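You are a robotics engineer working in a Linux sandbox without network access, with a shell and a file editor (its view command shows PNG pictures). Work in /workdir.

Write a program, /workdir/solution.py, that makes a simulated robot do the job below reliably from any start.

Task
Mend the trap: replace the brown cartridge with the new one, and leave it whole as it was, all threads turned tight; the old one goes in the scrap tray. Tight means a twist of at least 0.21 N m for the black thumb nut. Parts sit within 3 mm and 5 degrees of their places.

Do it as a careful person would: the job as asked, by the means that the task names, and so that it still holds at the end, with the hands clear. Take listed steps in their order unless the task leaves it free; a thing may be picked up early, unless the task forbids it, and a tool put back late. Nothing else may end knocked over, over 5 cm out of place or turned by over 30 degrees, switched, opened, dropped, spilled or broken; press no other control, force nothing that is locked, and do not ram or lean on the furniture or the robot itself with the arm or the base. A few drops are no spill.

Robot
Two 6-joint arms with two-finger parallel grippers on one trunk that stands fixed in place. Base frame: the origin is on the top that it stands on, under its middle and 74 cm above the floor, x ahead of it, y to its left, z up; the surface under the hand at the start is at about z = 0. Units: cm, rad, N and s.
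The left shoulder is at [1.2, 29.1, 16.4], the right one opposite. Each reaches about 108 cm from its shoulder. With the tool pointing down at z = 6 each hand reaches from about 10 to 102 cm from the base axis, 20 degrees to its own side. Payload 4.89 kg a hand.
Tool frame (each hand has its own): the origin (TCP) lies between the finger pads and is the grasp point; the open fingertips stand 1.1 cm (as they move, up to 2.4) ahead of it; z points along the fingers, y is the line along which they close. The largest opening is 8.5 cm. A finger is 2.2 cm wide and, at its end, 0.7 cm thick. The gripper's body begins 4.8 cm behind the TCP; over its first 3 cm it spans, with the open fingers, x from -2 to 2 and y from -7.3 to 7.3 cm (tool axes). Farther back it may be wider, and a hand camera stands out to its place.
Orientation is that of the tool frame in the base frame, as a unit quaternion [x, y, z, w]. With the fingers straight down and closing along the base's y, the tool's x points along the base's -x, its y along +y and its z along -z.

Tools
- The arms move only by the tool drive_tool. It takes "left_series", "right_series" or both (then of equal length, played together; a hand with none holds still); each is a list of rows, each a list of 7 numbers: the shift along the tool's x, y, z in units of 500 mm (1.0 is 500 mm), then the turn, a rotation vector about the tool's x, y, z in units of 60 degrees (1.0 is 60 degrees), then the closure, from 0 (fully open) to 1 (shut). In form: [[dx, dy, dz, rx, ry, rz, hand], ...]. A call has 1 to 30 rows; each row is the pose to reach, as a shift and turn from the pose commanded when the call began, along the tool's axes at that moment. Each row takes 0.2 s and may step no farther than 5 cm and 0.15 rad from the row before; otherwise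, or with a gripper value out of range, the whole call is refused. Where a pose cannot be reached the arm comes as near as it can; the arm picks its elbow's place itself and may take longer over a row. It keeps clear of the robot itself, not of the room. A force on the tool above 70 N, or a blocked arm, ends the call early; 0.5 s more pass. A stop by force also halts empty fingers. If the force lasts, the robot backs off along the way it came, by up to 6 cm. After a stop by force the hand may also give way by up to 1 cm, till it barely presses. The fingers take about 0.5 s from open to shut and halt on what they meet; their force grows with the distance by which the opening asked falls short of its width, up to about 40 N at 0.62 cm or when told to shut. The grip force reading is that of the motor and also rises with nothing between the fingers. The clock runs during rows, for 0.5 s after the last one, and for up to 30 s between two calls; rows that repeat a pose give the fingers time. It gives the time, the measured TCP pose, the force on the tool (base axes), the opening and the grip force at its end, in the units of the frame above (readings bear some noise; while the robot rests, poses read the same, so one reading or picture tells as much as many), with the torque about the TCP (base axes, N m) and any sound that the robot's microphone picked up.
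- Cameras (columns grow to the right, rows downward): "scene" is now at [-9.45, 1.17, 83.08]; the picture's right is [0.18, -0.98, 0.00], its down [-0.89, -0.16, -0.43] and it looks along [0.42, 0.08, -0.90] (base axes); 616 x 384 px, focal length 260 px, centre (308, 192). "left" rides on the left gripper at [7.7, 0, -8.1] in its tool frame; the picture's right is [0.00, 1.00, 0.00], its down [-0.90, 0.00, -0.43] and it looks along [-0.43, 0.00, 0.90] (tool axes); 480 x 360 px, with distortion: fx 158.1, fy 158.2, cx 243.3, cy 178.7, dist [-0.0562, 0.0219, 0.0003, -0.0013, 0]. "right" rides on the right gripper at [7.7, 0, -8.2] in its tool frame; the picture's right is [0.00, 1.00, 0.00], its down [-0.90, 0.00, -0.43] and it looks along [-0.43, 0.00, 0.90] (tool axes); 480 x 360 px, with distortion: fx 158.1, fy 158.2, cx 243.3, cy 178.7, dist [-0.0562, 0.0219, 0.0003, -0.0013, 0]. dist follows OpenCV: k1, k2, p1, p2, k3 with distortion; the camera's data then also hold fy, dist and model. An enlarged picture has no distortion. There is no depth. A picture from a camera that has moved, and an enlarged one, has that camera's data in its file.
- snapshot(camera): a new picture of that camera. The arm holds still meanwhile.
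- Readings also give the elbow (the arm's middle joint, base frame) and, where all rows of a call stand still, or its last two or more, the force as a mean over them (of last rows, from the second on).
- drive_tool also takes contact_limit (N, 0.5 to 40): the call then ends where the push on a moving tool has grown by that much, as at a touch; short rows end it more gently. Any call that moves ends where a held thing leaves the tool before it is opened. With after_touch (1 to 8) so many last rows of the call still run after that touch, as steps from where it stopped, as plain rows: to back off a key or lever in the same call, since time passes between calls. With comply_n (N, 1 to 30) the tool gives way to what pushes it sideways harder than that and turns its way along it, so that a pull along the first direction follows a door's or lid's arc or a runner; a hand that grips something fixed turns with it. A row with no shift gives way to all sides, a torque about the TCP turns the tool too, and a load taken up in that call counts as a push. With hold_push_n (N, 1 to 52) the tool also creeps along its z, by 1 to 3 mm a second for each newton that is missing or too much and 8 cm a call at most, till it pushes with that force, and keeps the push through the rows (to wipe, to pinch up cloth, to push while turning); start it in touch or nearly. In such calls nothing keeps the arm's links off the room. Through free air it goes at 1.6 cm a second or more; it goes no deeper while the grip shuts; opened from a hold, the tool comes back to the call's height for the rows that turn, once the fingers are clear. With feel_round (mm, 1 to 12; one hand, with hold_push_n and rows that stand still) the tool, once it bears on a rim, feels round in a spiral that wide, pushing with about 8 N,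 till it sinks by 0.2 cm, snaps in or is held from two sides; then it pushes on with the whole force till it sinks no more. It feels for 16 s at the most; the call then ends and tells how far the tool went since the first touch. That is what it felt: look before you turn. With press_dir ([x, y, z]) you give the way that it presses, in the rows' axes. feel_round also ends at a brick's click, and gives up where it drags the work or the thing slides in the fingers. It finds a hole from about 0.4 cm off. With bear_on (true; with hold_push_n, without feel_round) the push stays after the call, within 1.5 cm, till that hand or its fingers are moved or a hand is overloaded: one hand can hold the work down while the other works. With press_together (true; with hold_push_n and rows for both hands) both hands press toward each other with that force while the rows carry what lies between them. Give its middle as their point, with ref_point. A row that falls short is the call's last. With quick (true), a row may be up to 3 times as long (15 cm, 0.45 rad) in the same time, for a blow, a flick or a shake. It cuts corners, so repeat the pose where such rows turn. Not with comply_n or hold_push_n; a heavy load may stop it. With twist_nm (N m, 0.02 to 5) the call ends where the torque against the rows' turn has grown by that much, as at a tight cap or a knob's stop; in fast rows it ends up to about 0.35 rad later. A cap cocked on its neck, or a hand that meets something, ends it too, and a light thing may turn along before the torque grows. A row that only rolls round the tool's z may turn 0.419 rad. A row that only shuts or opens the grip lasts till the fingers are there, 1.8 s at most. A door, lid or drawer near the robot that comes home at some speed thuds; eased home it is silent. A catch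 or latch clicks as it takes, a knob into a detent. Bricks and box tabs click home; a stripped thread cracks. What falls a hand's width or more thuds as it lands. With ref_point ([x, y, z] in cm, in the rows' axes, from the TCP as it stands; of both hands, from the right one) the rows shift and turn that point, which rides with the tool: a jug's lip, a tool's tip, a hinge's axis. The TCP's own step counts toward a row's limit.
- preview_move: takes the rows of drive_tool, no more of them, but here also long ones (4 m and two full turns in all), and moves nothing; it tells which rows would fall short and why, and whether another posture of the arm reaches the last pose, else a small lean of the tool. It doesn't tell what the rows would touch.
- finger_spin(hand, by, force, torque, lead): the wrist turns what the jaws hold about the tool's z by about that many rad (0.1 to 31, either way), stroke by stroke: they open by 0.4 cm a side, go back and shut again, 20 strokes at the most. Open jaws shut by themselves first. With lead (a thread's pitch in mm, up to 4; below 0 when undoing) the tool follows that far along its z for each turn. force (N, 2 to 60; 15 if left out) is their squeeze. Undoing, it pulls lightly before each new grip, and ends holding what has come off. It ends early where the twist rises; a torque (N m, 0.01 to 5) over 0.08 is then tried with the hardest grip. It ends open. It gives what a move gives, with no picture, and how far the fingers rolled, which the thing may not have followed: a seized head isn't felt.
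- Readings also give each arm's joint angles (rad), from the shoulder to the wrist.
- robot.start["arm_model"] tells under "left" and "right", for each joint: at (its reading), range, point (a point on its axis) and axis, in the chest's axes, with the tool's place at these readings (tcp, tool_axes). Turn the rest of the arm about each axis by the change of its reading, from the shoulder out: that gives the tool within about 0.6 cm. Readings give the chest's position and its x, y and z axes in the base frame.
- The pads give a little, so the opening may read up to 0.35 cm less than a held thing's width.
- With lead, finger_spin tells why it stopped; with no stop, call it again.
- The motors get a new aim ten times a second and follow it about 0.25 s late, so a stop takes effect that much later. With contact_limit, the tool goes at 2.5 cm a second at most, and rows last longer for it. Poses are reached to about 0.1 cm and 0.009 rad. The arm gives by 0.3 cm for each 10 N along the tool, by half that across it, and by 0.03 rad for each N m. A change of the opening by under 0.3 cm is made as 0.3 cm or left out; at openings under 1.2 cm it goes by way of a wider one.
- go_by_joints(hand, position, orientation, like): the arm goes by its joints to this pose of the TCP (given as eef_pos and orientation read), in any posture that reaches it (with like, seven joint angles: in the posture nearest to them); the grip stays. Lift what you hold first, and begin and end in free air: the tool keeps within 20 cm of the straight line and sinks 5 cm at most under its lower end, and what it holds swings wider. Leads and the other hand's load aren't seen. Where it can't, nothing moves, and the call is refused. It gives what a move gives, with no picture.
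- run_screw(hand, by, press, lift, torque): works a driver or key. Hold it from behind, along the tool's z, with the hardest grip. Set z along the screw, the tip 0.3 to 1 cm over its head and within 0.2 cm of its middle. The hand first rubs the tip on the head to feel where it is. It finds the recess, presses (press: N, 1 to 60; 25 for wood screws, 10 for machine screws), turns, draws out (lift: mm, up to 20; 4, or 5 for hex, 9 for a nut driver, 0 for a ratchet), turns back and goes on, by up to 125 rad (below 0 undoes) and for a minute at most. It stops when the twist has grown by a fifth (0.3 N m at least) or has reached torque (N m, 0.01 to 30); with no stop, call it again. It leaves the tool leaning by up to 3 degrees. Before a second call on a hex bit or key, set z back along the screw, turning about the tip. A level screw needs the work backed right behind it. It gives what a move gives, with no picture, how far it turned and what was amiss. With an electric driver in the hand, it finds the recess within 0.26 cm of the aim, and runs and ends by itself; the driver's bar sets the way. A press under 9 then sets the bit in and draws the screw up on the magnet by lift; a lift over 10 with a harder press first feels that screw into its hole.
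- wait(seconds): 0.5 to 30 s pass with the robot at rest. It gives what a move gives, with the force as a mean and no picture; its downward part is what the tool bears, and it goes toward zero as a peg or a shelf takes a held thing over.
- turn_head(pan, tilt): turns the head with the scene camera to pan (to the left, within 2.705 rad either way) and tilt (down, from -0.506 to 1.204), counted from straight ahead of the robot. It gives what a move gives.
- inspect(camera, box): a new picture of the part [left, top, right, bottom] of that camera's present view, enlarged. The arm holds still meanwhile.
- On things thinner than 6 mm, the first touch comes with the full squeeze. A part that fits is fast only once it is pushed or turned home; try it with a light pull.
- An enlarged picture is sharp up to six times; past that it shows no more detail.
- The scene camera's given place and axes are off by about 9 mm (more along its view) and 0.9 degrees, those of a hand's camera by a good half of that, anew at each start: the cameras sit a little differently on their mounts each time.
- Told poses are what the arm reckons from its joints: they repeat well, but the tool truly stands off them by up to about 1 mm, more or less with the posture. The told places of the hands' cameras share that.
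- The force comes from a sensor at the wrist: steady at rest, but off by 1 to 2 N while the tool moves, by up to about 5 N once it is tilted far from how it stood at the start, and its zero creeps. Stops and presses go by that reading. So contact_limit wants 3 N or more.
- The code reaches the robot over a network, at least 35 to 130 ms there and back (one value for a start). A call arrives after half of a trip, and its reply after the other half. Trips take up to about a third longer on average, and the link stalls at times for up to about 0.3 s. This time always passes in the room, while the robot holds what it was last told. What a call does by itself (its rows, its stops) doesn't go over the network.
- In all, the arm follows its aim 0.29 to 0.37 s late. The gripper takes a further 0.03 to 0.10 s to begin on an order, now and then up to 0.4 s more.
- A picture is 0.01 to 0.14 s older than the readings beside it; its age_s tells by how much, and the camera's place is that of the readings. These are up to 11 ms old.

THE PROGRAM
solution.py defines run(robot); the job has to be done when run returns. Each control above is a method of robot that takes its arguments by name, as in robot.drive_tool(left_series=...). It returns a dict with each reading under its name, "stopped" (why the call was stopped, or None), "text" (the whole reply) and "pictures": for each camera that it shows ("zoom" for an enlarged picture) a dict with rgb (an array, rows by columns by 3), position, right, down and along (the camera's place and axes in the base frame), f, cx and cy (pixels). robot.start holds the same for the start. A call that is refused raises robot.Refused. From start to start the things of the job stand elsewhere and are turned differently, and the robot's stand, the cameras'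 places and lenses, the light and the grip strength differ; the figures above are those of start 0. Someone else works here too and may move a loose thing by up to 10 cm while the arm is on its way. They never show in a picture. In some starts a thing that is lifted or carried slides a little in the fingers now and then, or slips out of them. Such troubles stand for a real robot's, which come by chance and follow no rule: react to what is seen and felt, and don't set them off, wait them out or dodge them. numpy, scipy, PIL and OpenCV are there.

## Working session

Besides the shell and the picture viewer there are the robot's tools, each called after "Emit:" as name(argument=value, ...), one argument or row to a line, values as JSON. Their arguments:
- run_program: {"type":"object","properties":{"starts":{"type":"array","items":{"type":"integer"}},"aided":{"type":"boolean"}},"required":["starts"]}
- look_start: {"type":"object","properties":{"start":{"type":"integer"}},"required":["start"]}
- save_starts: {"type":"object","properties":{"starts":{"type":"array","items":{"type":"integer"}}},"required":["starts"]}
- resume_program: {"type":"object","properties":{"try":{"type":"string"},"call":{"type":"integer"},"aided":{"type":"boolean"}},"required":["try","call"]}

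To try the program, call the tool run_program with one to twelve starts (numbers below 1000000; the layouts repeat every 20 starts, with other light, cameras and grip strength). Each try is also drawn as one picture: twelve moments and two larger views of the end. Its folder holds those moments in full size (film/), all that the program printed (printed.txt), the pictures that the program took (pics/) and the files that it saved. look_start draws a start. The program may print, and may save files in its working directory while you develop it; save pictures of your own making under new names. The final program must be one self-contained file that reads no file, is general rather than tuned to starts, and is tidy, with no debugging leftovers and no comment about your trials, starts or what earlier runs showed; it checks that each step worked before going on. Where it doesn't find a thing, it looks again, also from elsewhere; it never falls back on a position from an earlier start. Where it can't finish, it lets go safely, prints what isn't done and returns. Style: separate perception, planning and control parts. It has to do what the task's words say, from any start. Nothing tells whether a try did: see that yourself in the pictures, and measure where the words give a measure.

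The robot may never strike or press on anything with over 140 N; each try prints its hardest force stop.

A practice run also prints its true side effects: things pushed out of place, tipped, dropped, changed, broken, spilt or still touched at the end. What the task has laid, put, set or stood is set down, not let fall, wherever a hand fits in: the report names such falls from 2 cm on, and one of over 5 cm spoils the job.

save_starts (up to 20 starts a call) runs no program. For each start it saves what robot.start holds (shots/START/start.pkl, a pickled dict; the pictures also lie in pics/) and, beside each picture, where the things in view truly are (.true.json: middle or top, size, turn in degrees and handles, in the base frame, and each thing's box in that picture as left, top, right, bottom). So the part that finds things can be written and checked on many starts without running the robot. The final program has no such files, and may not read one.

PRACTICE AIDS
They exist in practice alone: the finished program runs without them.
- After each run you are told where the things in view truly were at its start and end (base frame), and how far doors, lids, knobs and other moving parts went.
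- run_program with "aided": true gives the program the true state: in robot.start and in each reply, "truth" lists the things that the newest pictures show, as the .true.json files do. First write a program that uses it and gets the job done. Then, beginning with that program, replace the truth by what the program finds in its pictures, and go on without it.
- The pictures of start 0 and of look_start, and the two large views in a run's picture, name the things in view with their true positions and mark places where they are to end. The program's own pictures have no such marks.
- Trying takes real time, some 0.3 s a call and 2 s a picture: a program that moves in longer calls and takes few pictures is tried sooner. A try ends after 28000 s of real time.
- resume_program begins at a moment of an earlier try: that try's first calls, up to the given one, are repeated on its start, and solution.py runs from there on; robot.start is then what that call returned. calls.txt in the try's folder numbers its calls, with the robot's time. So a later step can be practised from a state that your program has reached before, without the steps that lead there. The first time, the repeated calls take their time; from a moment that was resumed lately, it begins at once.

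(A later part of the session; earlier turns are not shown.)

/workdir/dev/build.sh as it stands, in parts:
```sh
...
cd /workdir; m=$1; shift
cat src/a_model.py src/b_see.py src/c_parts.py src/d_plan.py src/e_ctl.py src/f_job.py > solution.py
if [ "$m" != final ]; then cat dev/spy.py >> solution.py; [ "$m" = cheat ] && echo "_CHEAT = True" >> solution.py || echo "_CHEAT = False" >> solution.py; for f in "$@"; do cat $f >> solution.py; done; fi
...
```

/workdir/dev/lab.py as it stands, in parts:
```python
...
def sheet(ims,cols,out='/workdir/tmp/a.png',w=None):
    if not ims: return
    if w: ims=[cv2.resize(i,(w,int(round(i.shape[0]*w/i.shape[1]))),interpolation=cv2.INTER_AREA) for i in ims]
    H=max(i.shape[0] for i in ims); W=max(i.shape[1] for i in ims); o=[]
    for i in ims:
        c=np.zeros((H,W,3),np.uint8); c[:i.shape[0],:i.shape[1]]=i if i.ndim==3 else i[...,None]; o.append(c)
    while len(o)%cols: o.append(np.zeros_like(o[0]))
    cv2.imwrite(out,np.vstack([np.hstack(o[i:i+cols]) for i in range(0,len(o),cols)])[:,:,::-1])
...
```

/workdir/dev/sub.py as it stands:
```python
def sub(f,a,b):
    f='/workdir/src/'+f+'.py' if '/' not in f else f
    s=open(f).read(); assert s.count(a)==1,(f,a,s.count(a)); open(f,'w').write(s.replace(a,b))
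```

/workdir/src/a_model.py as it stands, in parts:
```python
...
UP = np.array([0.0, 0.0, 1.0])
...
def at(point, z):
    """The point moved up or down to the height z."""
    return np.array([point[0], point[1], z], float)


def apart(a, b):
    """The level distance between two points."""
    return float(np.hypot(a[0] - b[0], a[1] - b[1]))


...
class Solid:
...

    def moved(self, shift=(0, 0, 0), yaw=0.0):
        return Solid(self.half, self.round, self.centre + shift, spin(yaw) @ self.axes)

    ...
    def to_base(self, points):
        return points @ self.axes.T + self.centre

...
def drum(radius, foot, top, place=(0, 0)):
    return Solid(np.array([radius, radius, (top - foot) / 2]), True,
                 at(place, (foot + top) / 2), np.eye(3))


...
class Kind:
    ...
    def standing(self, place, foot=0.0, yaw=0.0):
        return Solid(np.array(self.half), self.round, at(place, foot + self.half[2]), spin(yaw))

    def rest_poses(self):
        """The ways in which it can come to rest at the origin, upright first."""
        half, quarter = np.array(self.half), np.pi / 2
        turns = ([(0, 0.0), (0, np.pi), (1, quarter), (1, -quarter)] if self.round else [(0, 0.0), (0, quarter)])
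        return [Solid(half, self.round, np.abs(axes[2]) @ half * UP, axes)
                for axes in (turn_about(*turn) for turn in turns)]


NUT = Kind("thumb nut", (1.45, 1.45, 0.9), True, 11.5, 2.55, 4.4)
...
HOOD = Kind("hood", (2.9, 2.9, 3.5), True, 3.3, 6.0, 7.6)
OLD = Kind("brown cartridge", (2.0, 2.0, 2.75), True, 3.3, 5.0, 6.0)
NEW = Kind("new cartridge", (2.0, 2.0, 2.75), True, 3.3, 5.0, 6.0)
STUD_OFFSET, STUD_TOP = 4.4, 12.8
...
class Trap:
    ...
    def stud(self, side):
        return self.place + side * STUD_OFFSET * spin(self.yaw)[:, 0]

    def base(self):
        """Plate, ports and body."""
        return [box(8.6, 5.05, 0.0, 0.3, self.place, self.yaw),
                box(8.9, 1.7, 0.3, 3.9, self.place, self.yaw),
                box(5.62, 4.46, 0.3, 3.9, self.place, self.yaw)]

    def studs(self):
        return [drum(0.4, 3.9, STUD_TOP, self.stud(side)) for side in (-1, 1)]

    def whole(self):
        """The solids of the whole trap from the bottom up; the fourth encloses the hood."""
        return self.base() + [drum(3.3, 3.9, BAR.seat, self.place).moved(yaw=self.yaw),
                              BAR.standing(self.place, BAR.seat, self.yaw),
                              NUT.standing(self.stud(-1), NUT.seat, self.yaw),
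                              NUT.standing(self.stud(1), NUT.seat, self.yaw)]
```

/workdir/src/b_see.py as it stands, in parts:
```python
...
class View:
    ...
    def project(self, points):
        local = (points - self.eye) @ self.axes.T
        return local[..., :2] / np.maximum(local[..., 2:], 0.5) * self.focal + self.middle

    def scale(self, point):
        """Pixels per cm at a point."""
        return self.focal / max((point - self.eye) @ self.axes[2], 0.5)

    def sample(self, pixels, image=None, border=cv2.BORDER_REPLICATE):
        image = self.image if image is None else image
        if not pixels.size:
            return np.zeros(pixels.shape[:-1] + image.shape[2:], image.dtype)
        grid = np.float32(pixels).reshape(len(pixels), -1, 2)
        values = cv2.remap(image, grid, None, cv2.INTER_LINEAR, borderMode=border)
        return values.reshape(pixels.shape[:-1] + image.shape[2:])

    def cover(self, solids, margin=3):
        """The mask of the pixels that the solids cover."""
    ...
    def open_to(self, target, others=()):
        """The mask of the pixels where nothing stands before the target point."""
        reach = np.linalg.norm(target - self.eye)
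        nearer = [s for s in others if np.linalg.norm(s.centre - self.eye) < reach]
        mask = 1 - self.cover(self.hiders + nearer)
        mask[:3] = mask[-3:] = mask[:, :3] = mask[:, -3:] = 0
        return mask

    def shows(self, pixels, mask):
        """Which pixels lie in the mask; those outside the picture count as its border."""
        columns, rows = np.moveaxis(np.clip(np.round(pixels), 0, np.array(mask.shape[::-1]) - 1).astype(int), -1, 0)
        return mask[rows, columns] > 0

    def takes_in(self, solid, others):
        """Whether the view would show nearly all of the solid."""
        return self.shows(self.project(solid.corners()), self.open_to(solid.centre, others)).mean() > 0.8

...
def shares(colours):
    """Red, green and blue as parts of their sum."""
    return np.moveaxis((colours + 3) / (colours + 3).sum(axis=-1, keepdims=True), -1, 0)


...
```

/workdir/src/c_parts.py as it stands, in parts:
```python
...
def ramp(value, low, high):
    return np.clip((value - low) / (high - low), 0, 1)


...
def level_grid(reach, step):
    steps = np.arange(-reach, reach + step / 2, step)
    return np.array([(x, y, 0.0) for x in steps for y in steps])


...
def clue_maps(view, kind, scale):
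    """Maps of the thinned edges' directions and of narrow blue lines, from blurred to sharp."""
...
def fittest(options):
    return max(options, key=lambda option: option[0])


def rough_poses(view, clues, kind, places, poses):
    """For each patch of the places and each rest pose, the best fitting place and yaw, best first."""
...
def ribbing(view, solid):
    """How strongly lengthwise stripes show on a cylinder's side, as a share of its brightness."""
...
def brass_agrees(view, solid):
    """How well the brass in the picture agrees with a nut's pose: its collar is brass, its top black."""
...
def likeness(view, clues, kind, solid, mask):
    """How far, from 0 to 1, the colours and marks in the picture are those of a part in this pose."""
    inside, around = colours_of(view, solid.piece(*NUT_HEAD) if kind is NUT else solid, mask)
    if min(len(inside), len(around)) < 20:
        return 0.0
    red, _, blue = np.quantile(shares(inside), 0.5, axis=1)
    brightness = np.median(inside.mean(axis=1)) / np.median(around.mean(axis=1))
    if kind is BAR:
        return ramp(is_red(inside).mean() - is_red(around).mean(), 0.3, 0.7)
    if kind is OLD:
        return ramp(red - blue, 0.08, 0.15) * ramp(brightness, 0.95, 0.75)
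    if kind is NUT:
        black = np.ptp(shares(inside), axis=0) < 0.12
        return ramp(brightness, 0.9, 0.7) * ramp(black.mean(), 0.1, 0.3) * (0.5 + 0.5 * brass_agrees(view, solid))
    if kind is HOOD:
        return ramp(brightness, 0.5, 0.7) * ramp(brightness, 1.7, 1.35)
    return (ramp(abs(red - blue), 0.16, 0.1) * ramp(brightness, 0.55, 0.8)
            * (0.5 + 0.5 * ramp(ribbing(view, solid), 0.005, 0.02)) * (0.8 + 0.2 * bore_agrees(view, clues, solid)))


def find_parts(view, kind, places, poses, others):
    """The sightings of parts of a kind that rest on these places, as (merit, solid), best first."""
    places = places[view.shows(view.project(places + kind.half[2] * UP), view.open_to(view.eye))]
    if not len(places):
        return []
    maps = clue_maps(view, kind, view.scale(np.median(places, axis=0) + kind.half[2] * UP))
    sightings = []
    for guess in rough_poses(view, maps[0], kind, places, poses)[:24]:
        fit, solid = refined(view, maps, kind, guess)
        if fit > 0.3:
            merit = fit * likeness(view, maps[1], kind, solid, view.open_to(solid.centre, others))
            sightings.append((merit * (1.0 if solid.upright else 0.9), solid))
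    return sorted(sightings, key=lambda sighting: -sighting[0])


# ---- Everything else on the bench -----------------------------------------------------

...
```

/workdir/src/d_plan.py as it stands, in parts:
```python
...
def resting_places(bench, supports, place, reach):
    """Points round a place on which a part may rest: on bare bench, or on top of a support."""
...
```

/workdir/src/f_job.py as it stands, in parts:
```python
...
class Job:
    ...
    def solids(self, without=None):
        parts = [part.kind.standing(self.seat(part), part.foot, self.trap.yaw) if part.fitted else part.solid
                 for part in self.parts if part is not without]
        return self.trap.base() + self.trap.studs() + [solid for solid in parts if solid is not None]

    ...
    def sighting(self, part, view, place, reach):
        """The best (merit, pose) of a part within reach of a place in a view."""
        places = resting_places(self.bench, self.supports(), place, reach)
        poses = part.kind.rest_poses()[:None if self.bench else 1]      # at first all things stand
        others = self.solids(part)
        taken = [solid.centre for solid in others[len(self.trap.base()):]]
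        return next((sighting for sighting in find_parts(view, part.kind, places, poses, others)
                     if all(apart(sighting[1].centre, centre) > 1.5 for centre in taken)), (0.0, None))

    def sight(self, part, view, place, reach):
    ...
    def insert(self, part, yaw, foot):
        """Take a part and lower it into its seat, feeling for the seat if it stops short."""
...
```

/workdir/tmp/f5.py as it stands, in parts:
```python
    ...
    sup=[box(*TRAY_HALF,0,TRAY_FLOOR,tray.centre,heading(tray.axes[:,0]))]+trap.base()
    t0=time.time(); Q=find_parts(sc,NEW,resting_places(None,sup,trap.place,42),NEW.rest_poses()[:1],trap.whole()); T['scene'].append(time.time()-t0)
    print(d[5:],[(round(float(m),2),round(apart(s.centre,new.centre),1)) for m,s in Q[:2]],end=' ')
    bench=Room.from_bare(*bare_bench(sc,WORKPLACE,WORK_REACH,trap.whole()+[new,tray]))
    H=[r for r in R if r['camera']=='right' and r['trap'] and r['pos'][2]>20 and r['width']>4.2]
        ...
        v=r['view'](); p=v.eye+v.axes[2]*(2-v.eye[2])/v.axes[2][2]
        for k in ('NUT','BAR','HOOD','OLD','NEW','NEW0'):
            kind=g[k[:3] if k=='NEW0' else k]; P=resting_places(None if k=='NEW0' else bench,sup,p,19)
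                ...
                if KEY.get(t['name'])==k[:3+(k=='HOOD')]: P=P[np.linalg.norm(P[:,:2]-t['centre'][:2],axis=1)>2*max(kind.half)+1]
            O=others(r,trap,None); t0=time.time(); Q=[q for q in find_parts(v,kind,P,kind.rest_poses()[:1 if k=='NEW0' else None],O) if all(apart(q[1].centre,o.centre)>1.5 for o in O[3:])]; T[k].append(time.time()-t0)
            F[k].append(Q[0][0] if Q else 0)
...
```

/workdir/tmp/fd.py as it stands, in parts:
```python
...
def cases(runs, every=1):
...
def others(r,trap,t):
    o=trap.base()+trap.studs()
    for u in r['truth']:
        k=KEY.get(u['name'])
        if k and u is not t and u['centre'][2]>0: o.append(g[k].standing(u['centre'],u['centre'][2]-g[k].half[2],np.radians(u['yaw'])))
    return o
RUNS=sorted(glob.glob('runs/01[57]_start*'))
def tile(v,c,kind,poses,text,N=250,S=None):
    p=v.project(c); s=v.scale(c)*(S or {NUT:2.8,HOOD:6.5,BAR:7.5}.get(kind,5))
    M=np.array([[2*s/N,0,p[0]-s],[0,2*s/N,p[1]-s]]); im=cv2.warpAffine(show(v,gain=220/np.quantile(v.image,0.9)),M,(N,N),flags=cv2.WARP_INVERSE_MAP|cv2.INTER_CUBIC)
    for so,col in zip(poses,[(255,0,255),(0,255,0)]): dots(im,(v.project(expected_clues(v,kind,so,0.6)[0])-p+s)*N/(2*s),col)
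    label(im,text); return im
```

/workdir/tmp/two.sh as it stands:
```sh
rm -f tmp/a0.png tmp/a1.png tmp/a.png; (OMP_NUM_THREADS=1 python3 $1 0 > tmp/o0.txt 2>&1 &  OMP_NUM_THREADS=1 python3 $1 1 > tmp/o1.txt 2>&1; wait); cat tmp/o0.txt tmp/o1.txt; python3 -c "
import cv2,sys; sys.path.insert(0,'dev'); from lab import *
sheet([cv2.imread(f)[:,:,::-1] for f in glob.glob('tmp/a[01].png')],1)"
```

View /workdir/tmp/a.png

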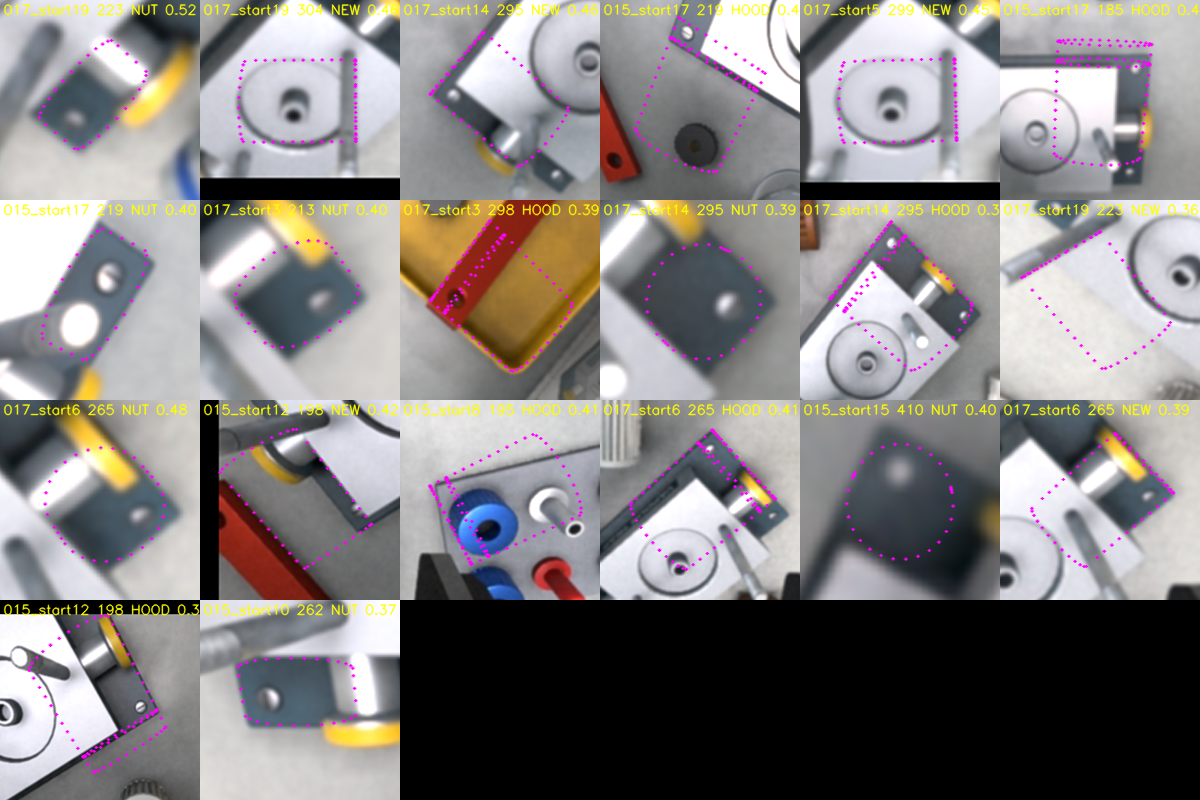

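```bash
cd /workdir && python3 - <<'E'
import sys; sys.path.insert(0,'dev')
from sub import sub
sub('a_model','''    def moved(self, shift=(0, 0, 0), yaw=0.0):
''','''    def runs_into(self, other):
        """Whether the other solid reaches well into this one."""
        steps = np.linspace(-0.6, 0.6, 7)
        inner = self.to_base(np.stack(np.meshgrid(steps, steps, steps), axis=-1) * self.half)
        x, y, z = np.abs((inner - other.centre) @ other.axes / other.half).T
        return bool(np.any(np.maximum(np.hypot(x, y) if other.round else np.maximum(x, y), z) < 1))

    def moved(self, shift=(0, 0, 0), yaw=0.0):
''')
sub('a_model','''    def studs(self):
        return [drum(0.4, 3.9, STUD_TOP, self.stud(side)) for side in (-1, 1)]
''','''    def posts(self):
        """The studs, and the spigot that takes the cartridge."""
        return [drum(0.4, 3.9, STUD_TOP, self.stud(side)) for side in (-1, 1)] + [drum(0.7, 3.9, 5.0, self.place)]
''')
sub('f_job','self.trap.studs()','self.trap.posts()')
sub('f_job','''        others = self.solids(part)
        taken = [solid.centre for solid in others[len(self.trap.base()):]]
        return next((sighting for sighting in find_parts(view, part.kind, places, poses, others)
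                     if all(apart(sighting[1].centre, centre) > 1.5 for centre in taken)), (0.0, None))
''','''        return find_part(view, part.kind, places, poses, self.solids(part))
''')
s=open('src/c_parts.py').read()
a=s.index('def find_parts'); b=s.index('# ---- Everything else on the bench')
s=s[:a]+'''def find_part(view, kind, places, poses, others):
    """The best sighting, as (merit, solid), of a part that rests on one of these places in one of
    these poses, clear of the other solids."""
    sightings = [(0.0, None)]
    places = places[view.shows(view.project(places + kind.half[2] * UP), view.open_to(view.eye))]
    if len(places):
        maps = clue_maps(view, kind, view.scale(np.median(places, axis=0) + kind.half[2] * UP))
        guesses = (guess for guess in rough_poses(view, maps[0], kind, places, poses)
                   if not any(guess.runs_into(other) for other in others))
        for fit, solid in (refined(view, maps, kind, guess) for guess in islice(guesses, 24)):
            merit = fit * likeness(view, maps[1], kind, solid, view.open_to(solid.centre, others))
            sightings.append((merit * (1.0 if solid.upright else 0.8 if kind is HOOD else 0.9), solid))
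    return fittest(sightings)


'''+s[b:]
s=s.replace('''        black = np.ptp(shares(inside), axis=0) < 0.12
        return ramp(brightness, 0.9, 0.7) * ramp(black.mean(), 0.1, 0.3) * (0.5 + 0.5 * brass_agrees(view, solid))
''','''        black = np.ptp(shares(inside), axis=0) < 0.12
        return (ramp(brightness, 0.9, 0.7) * ramp(black.mean(), 0.1, 0.3) * ramp(blue - red, 0.09, 0.05)
                * (0.5 + 0.5 * brass_agrees(view, solid)))
''')
open('src/c_parts.py','w').write(s)
E
sed -i 's/trap.studs()/trap.posts()/' tmp/fd.py
python3 - <<'E'
s=open('/workdir/tmp/f5.py').read()
s=s.replace("Q=find_parts(sc,NEW,resting_places(None,sup,trap.place,42),NEW.rest_poses()[:1],trap.whole())","Q=[find_part(sc,NEW,resting_places(None,sup,trap.place,42),NEW.rest_poses()[:1],trap.whole())]").replace("    print(d[5:],[(round(float(m),2),round(apart(s.centre,new.centre),1)) for m,s in Q[:2]],end=' ')\n","")
s=s.replace("Q=[q for q in find_parts(v,kind,P,kind.rest_poses()[:1 if k=='NEW0' else None],O) if all(apart(q[1].centre,o.centre)>1.5 for o in O[3:])]","Q=[find_part(v,kind,P,kind.rest_poses()[:1 if k=='NEW0' else None],O)]").replace("[:2]:\n        v=","[:5]:\n        v=").replace("'NUT','BAR','HOOD','OLD','NEW','NEW0'","'NUT','HOOD','OLD','NEW','NEW0'")
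open('/workdir/tmp/f5.py','w').write(s)
E
bash tmp/two.sh tmp/f5.py
```

```text
NUT [0.34 0.34 0.35 0.37 0.4 ] 47 0.6 s
HOOD [0.33 0.36 0.37 0.37 0.52] 47 1.0 s
OLD [0.16 0.24 0.27 0.28 0.3 ] 47 0.7 s
NEW [0.33 0.34 0.34 0.39 0.49] 47 0.8 s
NEW0 [0.28 0.29 0.29 0.3  0.3 ] 47 0.2 s
0.33487574259440106

NUT [0.34 0.37 0.38 0.4  0.4 ] 55 0.6 s
HOOD [0.38 0.45 0.45 0.47 0.49] 55 1.0 s
OLD [0.21 0.24 0.24 0.28 0.3 ] 55 0.7 s
NEW [0.43 0.44 0.46 0.46 0.46] 55 0.8 s
NEW0 [0.32 0.32 0.33 0.39 0.4 ] 55 0.2 s
0.3360167145729065
```

View /workdir/tmp/a.png

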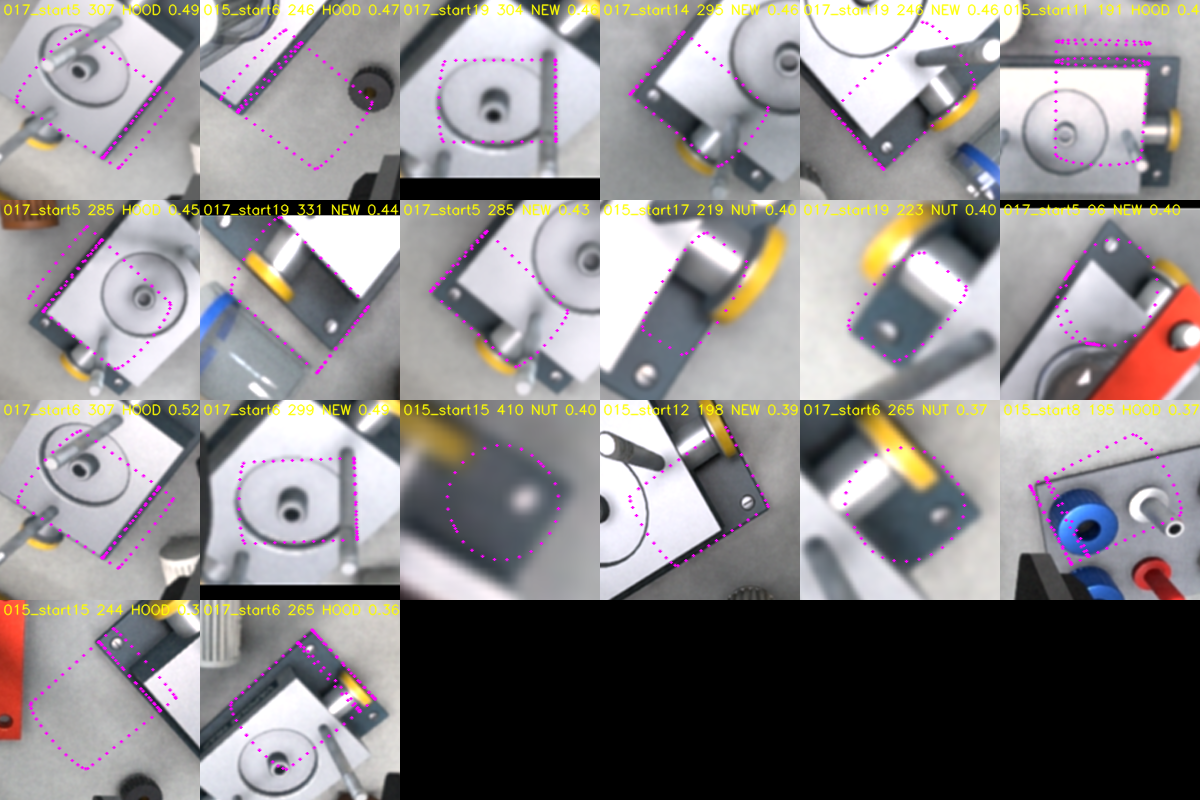

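```bash
cd /workdir && cat > tmp/f6.py <<'E'
exec(open('tmp/fd.py').read())
A=[]
for d,r,trap,kind,t,c in cases(RUNS,3):
    if kind is not NEW or r['pos'][2]>15 or apart(c,r['pos'])>2: continue
    v=r['view'](); m,s=find_part(v,kind,at(c,0)+level_grid(1.5,0.3),kind.rest_poses(),others(r,trap,t))
    eye=(v.eye-s.centre)@s.axes; seen=np.arccos(2/np.hypot(*eye[:2]))
    a,z=np.meshgrid(np.arctan2(eye[1],eye[0])+np.linspace(-0.7,0.7,60)*seen,np.linspace(-0.7,0.7,12))
    log=np.log(v.sample(v.project(s.to_base(np.stack([np.cos(a),np.sin(a),z],-1)*s.half))).mean(-1)+12); st=(log-ndimage.gaussian_filter1d(log,4,axis=1))
    A.append([abs((st*np.exp(1j*N*a)).mean()) for N in range(16,36)])
print(16+np.argmax(A,axis=1), np.round(np.max(A,axis=1),3))
E
python3 tmp/f6.py
```

```text
[25 25 24 25 25 24 24 24 24 25 25 24] [0.07  0.08  0.078 0.088 0.064 0.061 0.054 0.082 0.048 0.073 0.063 0.064]
```

```bash
cd /workdir && python3 - <<'E'
import sys; sys.path.insert(0,'dev')
from sub import sub
sub('c_parts','''    """How strongly lengthwise stripes show on a cylinder's side, as a share of its brightness."""''','''    """How clearly a cartridge's ribs show: the share of the stripes on its side that has their pitch."""''')
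sub('c_parts','''    stripes = log - ndimage.gaussian_filter1d(log, 4, axis=1)
    return float(np.sqrt(max(np.mean(stripes[:6].mean(axis=0) * stripes[6:].mean(axis=0)), 0)))
''','''    stripes = (log - ndimage.gaussian_filter1d(log, 4, axis=1)).mean(axis=0)
    return np.sqrt(2) * abs(np.mean(stripes * np.exp(1j * RIBS * a[0]))) / (stripes.std() + 0.002)
''')
sub('c_parts','ramp(ribbing(view, solid), 0.005, 0.02)','ramp(ribbing(view, solid), 0.3, 0.6)')
sub('a_model','TRAY_HALF,','RIBS = 24                                   # round a cartridge\nTRAY_HALF,')
sub('b_see','''    def cover(self, solids, margin=3):
        """The mask of the pixels that the solids cover."""''','''    def cover(self, solids, margin=3, filled=True):
        """The mask of the pixels that the solids, or only their outlines, cover."""''')
sub('b_see','''            cv2.fillConvexPoly(mask, hull, 1)
''','''            if filled:
                cv2.fillConvexPoly(mask, hull, 1)
''')
sub('c_parts','''def clue_maps(view, kind, scale):
    """Maps of the thinned edges' directions and of narrow blue lines, from blurred to sharp."""''','''def clue_maps(view, kind, scale, others):
    """Maps of the thinned edges' directions and of narrow blue lines, from blurred to sharp.
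    The outlines of the other solids are no clues."""''')
sub('c_parts','''    seen, maps = view.open_to(view.eye)[..., None], []
''','''    seen, maps = view.open_to(view.eye) > view.cover(others, round(0.2 * scale), filled=False), []
''')
sub('c_parts','lines]) * seen)','lines]) * seen[..., None])')
sub('c_parts','+ kind.half[2] * UP))\n        guesses','+ kind.half[2] * UP), others)\n        guesses')
E
cat > tmp/f1.py <<'E'
exec(open('tmp/fd.py').read())
import collections
S=collections.defaultdict(list); ims=[]; half=int(sys.argv[1])
for d,r,trap,kind,t,c in cases(RUNS,2):
    if (kind in (NUT,OLD))!=half: continue
    v=r['view'](); so=kind.standing(c,c[2]-kind.half[2],np.radians(t['yaw'])); O=others(r,trap,t)
    if not v.takes_in(so,O): continue
    m,s=find_part(v,kind,at(c,t['foot_top_z'][0])+level_grid(1.8,0.3)+0.1*np.array([1,1,0]),kind.rest_poses(),O); s=s or so
    ok=(t['tilt']==90)==s.lying and (kind is OLD or s.upright==(t['tilt']==0)); e=apart(s.centre,c)
    S[(kind.name[:3],t['tilt'],'near' if r['pos'][2]<15 else 'far')].append((m,e,ok,ribbing(v,s) if kind is NEW else 0))
    if e>0.9 or m<0.42 or not ok: ims.append(tile(v,c,kind,[s],f"{d[5:]} {r['n']} {m:.2f} e{e:.2f} {s.axes[2,2]:.0f}",N=200))
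sheet(ims[:12],6,out=f'tmp/a{half}.png'); q=lambda x,p=[0,.5,1]:np.round(np.quantile(x,p),2)
for k in sorted(S):
    a=np.array(S[k],float); print(*k,f'{int(a[:,2].sum())}/{len(a)}','m',q(a[:,0],[0,.1,.5]),'e',q(a[:,1],[.5,.9,1]),q(a[:,3],[0,.1,.5]) if k[0]=='new' else '')
E
sed -i "s/^    bench=/    print(round(float(Q[0][0]),2),round(apart(Q[0][1].centre,new.centre)),end='; ')\n&/" tmp/f5.py
bash tmp/two.sh tmp/f5.py; cp tmp/a.png tmp/b.png; bash tmp/two.sh tmp/f1.py
```

```text
0.76 0; 0.7 0; 0.8 0; 0.69 0; 0.79 0; 0.83 0; 0.79 0; 0.77 0; 0.69 0; 0.76 0; 0.57 0; 0.78 0; 
NUT [0.22 0.23 0.23 0.25 0.34] 47 0.6 s
HOOD [0.3  0.31 0.32 0.33 0.37] 47 1.0 s
OLD [0.23 0.23 0.27 0.28 0.3 ] 47 0.7 s
NEW [0.14 0.15 0.15 0.15 0.15] 47 0.8 s
NEW0 [0.16 0.16 0.17 0.17 0.2 ] 47 0.2 s
0.3472927212715149
0.52 0; 0.67 0; 0.79 0; 0.74 0; 0.77 0; 0.8 0; 0.81 0; 0.63 0; 0.62 0; 0.76 0; 0.79 0; 0.49 0; 
NUT [0.2  0.2  0.23 0.27 0.29] 55 0.6 s
HOOD [0.28 0.29 0.29 0.3  0.32] 55 1.0 s
OLD [0.24 0.26 0.28 0.3  0.3 ] 55 0.7 s
NEW [0.16 0.17 0.17 0.17 0.19] 55 0.8 s
NEW0 [0.16 0.17 0.17 0.18 0.2 ] 55 0.2 s
0.34445468584696454
cla 0 far 17/18 m [0.66 0.71 0.76] e [0.09 0.21 0.32] 
cla 0 near 6/6 m [0.71 0.71 0.77] e [0.08 0.11 0.12] 
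hoo 0 far 11/11 m [0.41 0.44 0.52] e [0.1  0.16 0.16] 
hoo 0 near 7/7 m [0.7  0.71 0.76] e [0.06 0.09 0.1 ] 
hoo 90 far 30/30 m [0.51 0.61 0.69] e [0.32 0.63 0.83] 
hoo 90 near 4/4 m [0.62 0.64 0.74] e [0.24 0.41 0.45] 
hoo 180 far 11/11 m [0.58 0.61 0.69] e [0.06 0.1  0.11] 
hoo 180 near 1/1 m [0.84 0.84 0.84] e [0.03 0.03 0.03] 
new 0 far 21/21 m [0.6  0.68 0.74] e [0.06 0.19 0.25] [0.46 0.63 0.8 ]
new 0 near 10/10 m [0.65 0.72 0.81] e [0.06 0.08 0.11] [0.84 0.84 0.86]
new 90 far 39/39 m [0.4  0.49 0.54] e [0.22 0.36 0.41] [0.45 0.65 0.72]
new 90 near 5/5 m [0.54 0.55 0.56] e [0.23 0.32 0.33] [0.75 0.76 0.78]
bro 90 far 54/54 m [0.36 0.5  0.56] e [0.09 0.21 0.27] 
bro 90 near 6/6 m [0.61 0.63 0.66] e [0.04 0.12 0.18] 
thu 0 far 102/102 m [0.58 0.67 0.79] e [0.12 0.18 0.35] 
thu 0 near 17/17 m [0.75 0.79 0.85] e [0.06 0.1  0.15] 
thu 90 far 12/12 m [0.34 0.46 0.52] e [0.23 0.41 0.42] 
thu 90 near 1/1 m [0.54 0.54 0.54] e [0.25 0.25 0.25] 
thu 180 far 4/4 m [0.7  0.71 0.74] e [0.06 0.06 0.06] 
```

View /workdir/tmp/a.png

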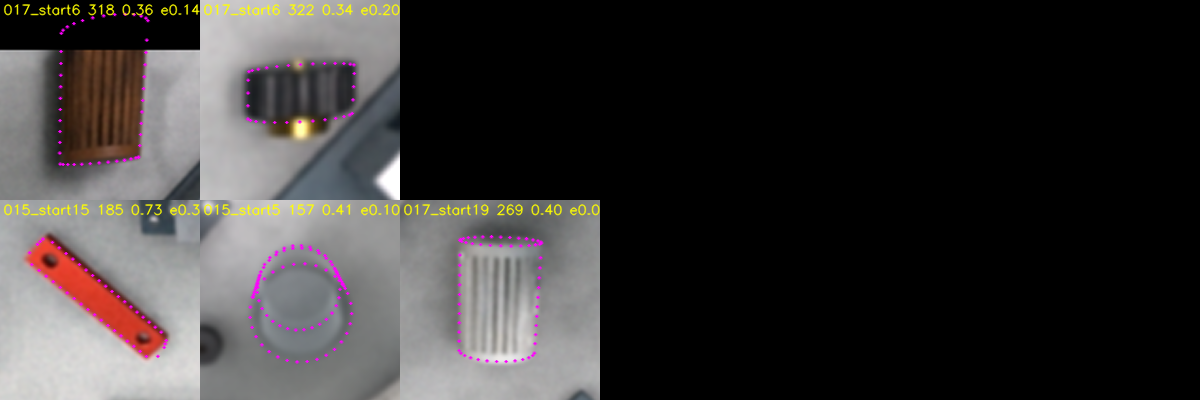

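```bash
cd /workdir; ls src dev; wc -l src/*; cat dev/build.sh; cat dev/spy.py
```

```text
dev:
base.py
build.sh
e1.py
e10.py
e11.py
e2.py
e3.py
e4.py
e5.py
e6.py
e7.py
e8.py
e9.py
extra.py
lab.py
measure.py
spy.py
sub.py
topple.py

src:
a_model.py
b_see.py
c_parts.py
d_plan.py
e_ctl.py
f_job.py
  235 src/a_model.py
  255 src/b_see.py
  192 src/c_parts.py
  204 src/d_plan.py
  213 src/e_ctl.py
  635 src/f_job.py
 1734 total
#!/bin/bash
# build.sh [spy|cheat|final] [extra files]
cd /workdir; m=$1; shift
cat src/a_model.py src/b_see.py src/c_parts.py src/d_plan.py src/e_ctl.py src/f_job.py > solution.py
if [ "$m" != final ]; then cat dev/spy.py >> solution.py; [ "$m" = cheat ] && echo "_CHEAT = True" >> solution.py || echo "_CHEAT = False" >> solution.py; for f in "$@"; do cat $f >> solution.py; done; fi
python3 -m py_compile solution.py && wc -l solution.py


# ---------------- development only ----------------
import json as _json, traceback as _tb, time as _time
_log = open('log.txt', 'w'); _pics = open('pics.jsonl', 'w')
def _say(*a): print(*a, file=_log, flush=True)
_NAMES = {'black thumb nut': 'nut', 'red clamp bar': 'bar', 'clear trap hood': 'hood', 'brown cartridge': 'old', 'new cartridge': 'new', 'scrap tray': 'tray'}
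class _Spy:
    def __init__(s, robot): s.r = robot; s.start = robot.start; s.Refused = robot.Refused; s.n = 0; s.truth = []; s.t = 0; s.job = None
    def __getattr__(s, name):
        f = getattr(s.r, name)
        def call(**kw):
            r = f(**kw); s.n += 1; s.t = r.get('time', s.t)
            rows = kw.get('right_series'); g = {k: v for k, v in kw.items() if not k.endswith('series')}
            extra = [l for l in r['text'].split('\n') if not l.startswith(('left', 'right', 'chest', 'head', 'time'))]
            if name == 'inspect':
                s.truth = [x for x in r.get('truth', []) if x['name'] in _NAMES and 'centre' in x]
                z = r['pictures']['zoom']; h = s.job.hand; e = s.job.eyes
                _pics.write(_json.dumps(dict(n=s.n, camera=kw['camera'], eye=list(z['position']), f=z['f'], cx=z['cx'], truth=s.truth, pos=h.position.tolist(), axes=h.axes.tolist(), width=h.width,
                    mount=(e.scene_mount if kw['camera'] == 'scene' else e.hand_mount).tolist(), trap=s.job.trap and [*s.job.trap.place[:2], s.job.trap.yaw]), default=float) + '\n'); _pics.flush()
                _say(f'  {s.n} inspect', kw['camera'], [(_NAMES[x['name']], x['centre'], x['yaw'], x['tilt']) for x in s.truth])
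            elif name == 'preview_move':
                if 'every row' not in r['text']: _say(f'  {s.n} preview', r['text'][:150])
            elif 'right_eef_pos' in r:
                _say(f'  {s.n} t={s.t} {name[:5]} {len(rows) if rows else ""} {g or ""} p={r["right_eef_pos"]} j7={r["right_joint angles"][6]:.2f} w={r["right_width"]} F={r.get("right_mean force", r["right_contact_force"])} Tz={r["right_torque"][2]}', str(extra)[:330] if extra else '')
            return r
        return call
def _trace(cls, names, result=False):
    for n in names:
        def w(f=getattr(cls, n), n=n):
            def g(self, *a, **k):
                show = lambda x: x.kind.name if isinstance(x, Part) else np.round(x, 2).tolist() if isinstance(x, (np.ndarray, float)) else '' if isinstance(x, View) else str(x)[:80]
                if not result: _say(f'> {n}', *[show(x) for x in a])
                r = f(self, *a, **k)
                if result: _say(f'= {n}', *[show(x) for x in a], '->', show(r))
                return r
            return g
        setattr(cls, n, w())
_trace(Job, [n for n in ('lay_aside', 'scrap', 'fit', 'fetch', 'set_down', 'insert', 'start_nut', 'run_down', 'level', 'fasten', 'check', 'search', 'feel_for', 'recover', 'pick', 'tip_over', 'unscrew', 'lift_off', 'turn_nut', 'let_go', 'refresh') if hasattr(Job, n)])
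_sinit = Exception.__init__
def _sb(self, msg): _sinit(self, msg); _say('! SETBACK', msg); _setbacks.append(f'{_spy.n}:{msg}')
Setback.__init__ = _sb; _setbacks = []
_trace(Job, ['height_at', 'measure_trap', 'choose_yaw', 'parking_spot'], True); _trace(Hand, ['pull'], True)
_find, _cal, _run, _init = find_parts, calibrate, run, Job.__init__
def find_parts(view, kind, *a, **k):
    S = _find(view, kind, *a, **k)
    _say('# find', kind.name, [(round(float(q), 2), np.round(s.centre, 2).tolist()) for q, s in S[:2]])
    if _CHEAT:
        key = {NUT: 'nut', BAR: 'bar', HOOD: 'hood', OLD: 'old', NEW: 'new'}[kind]
        T = [x for x in _spy.truth if _NAMES[x['name']] == key and apart(x['centre'], a[0]) <= a[1] and x['centre'][2] < kind.height and not x['tilt']]
        good = [(q, s) for q, s in S if q > SURE and any(apart(x['centre'], s.centre) < 0.25 for x in T)]
        if len(good) < len(T) or any(q > SURE for q, s in S[len(good):]): _say('# WRONG', kind.name)
        S = good + [(0.99, kind.standing(x['centre'], 0, np.radians(x['yaw']))) for x in T if all(apart(x['centre'], s.centre) > 1 for q, s in good)]
    return S
def calibrate(views, *a):
    r = _cal(views, *a); _say('# cal', len(views), np.round(r[0], 3).tolist(), np.round(r[1].place[:2], 2).tolist(), round(r[1].yaw, 3), round(r[2], 2)); return r
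def _init2(self, robot): _spy.job = self; _init(self, robot)
Job.__init__ = _init2
def run(robot):
    global _spy
    _spy = _Spy(robot)
    try:
        _run(_spy)
        if _setbacks: print(_setbacks[:6])
    except Exception as e:
        _say(_tb.format_exc()); print('EXC', repr(e)[:200])
        try:
            h = _spy.job.hand; _spy.inspect(camera='right', box=[0, 0, 480, 360]); h.jaws(h.width + 1.4); h.move(at(h.aim, 25)); _spy.inspect(camera='right', box=[0, 0, 480, 360]); h.move(at(h.aim, 36)); h.move(RIGHT_ASIDE); _spy.job.eyes.from_head(WORKPLACE, 28)
        except Exception as e: _say(_tb.format_exc())
```

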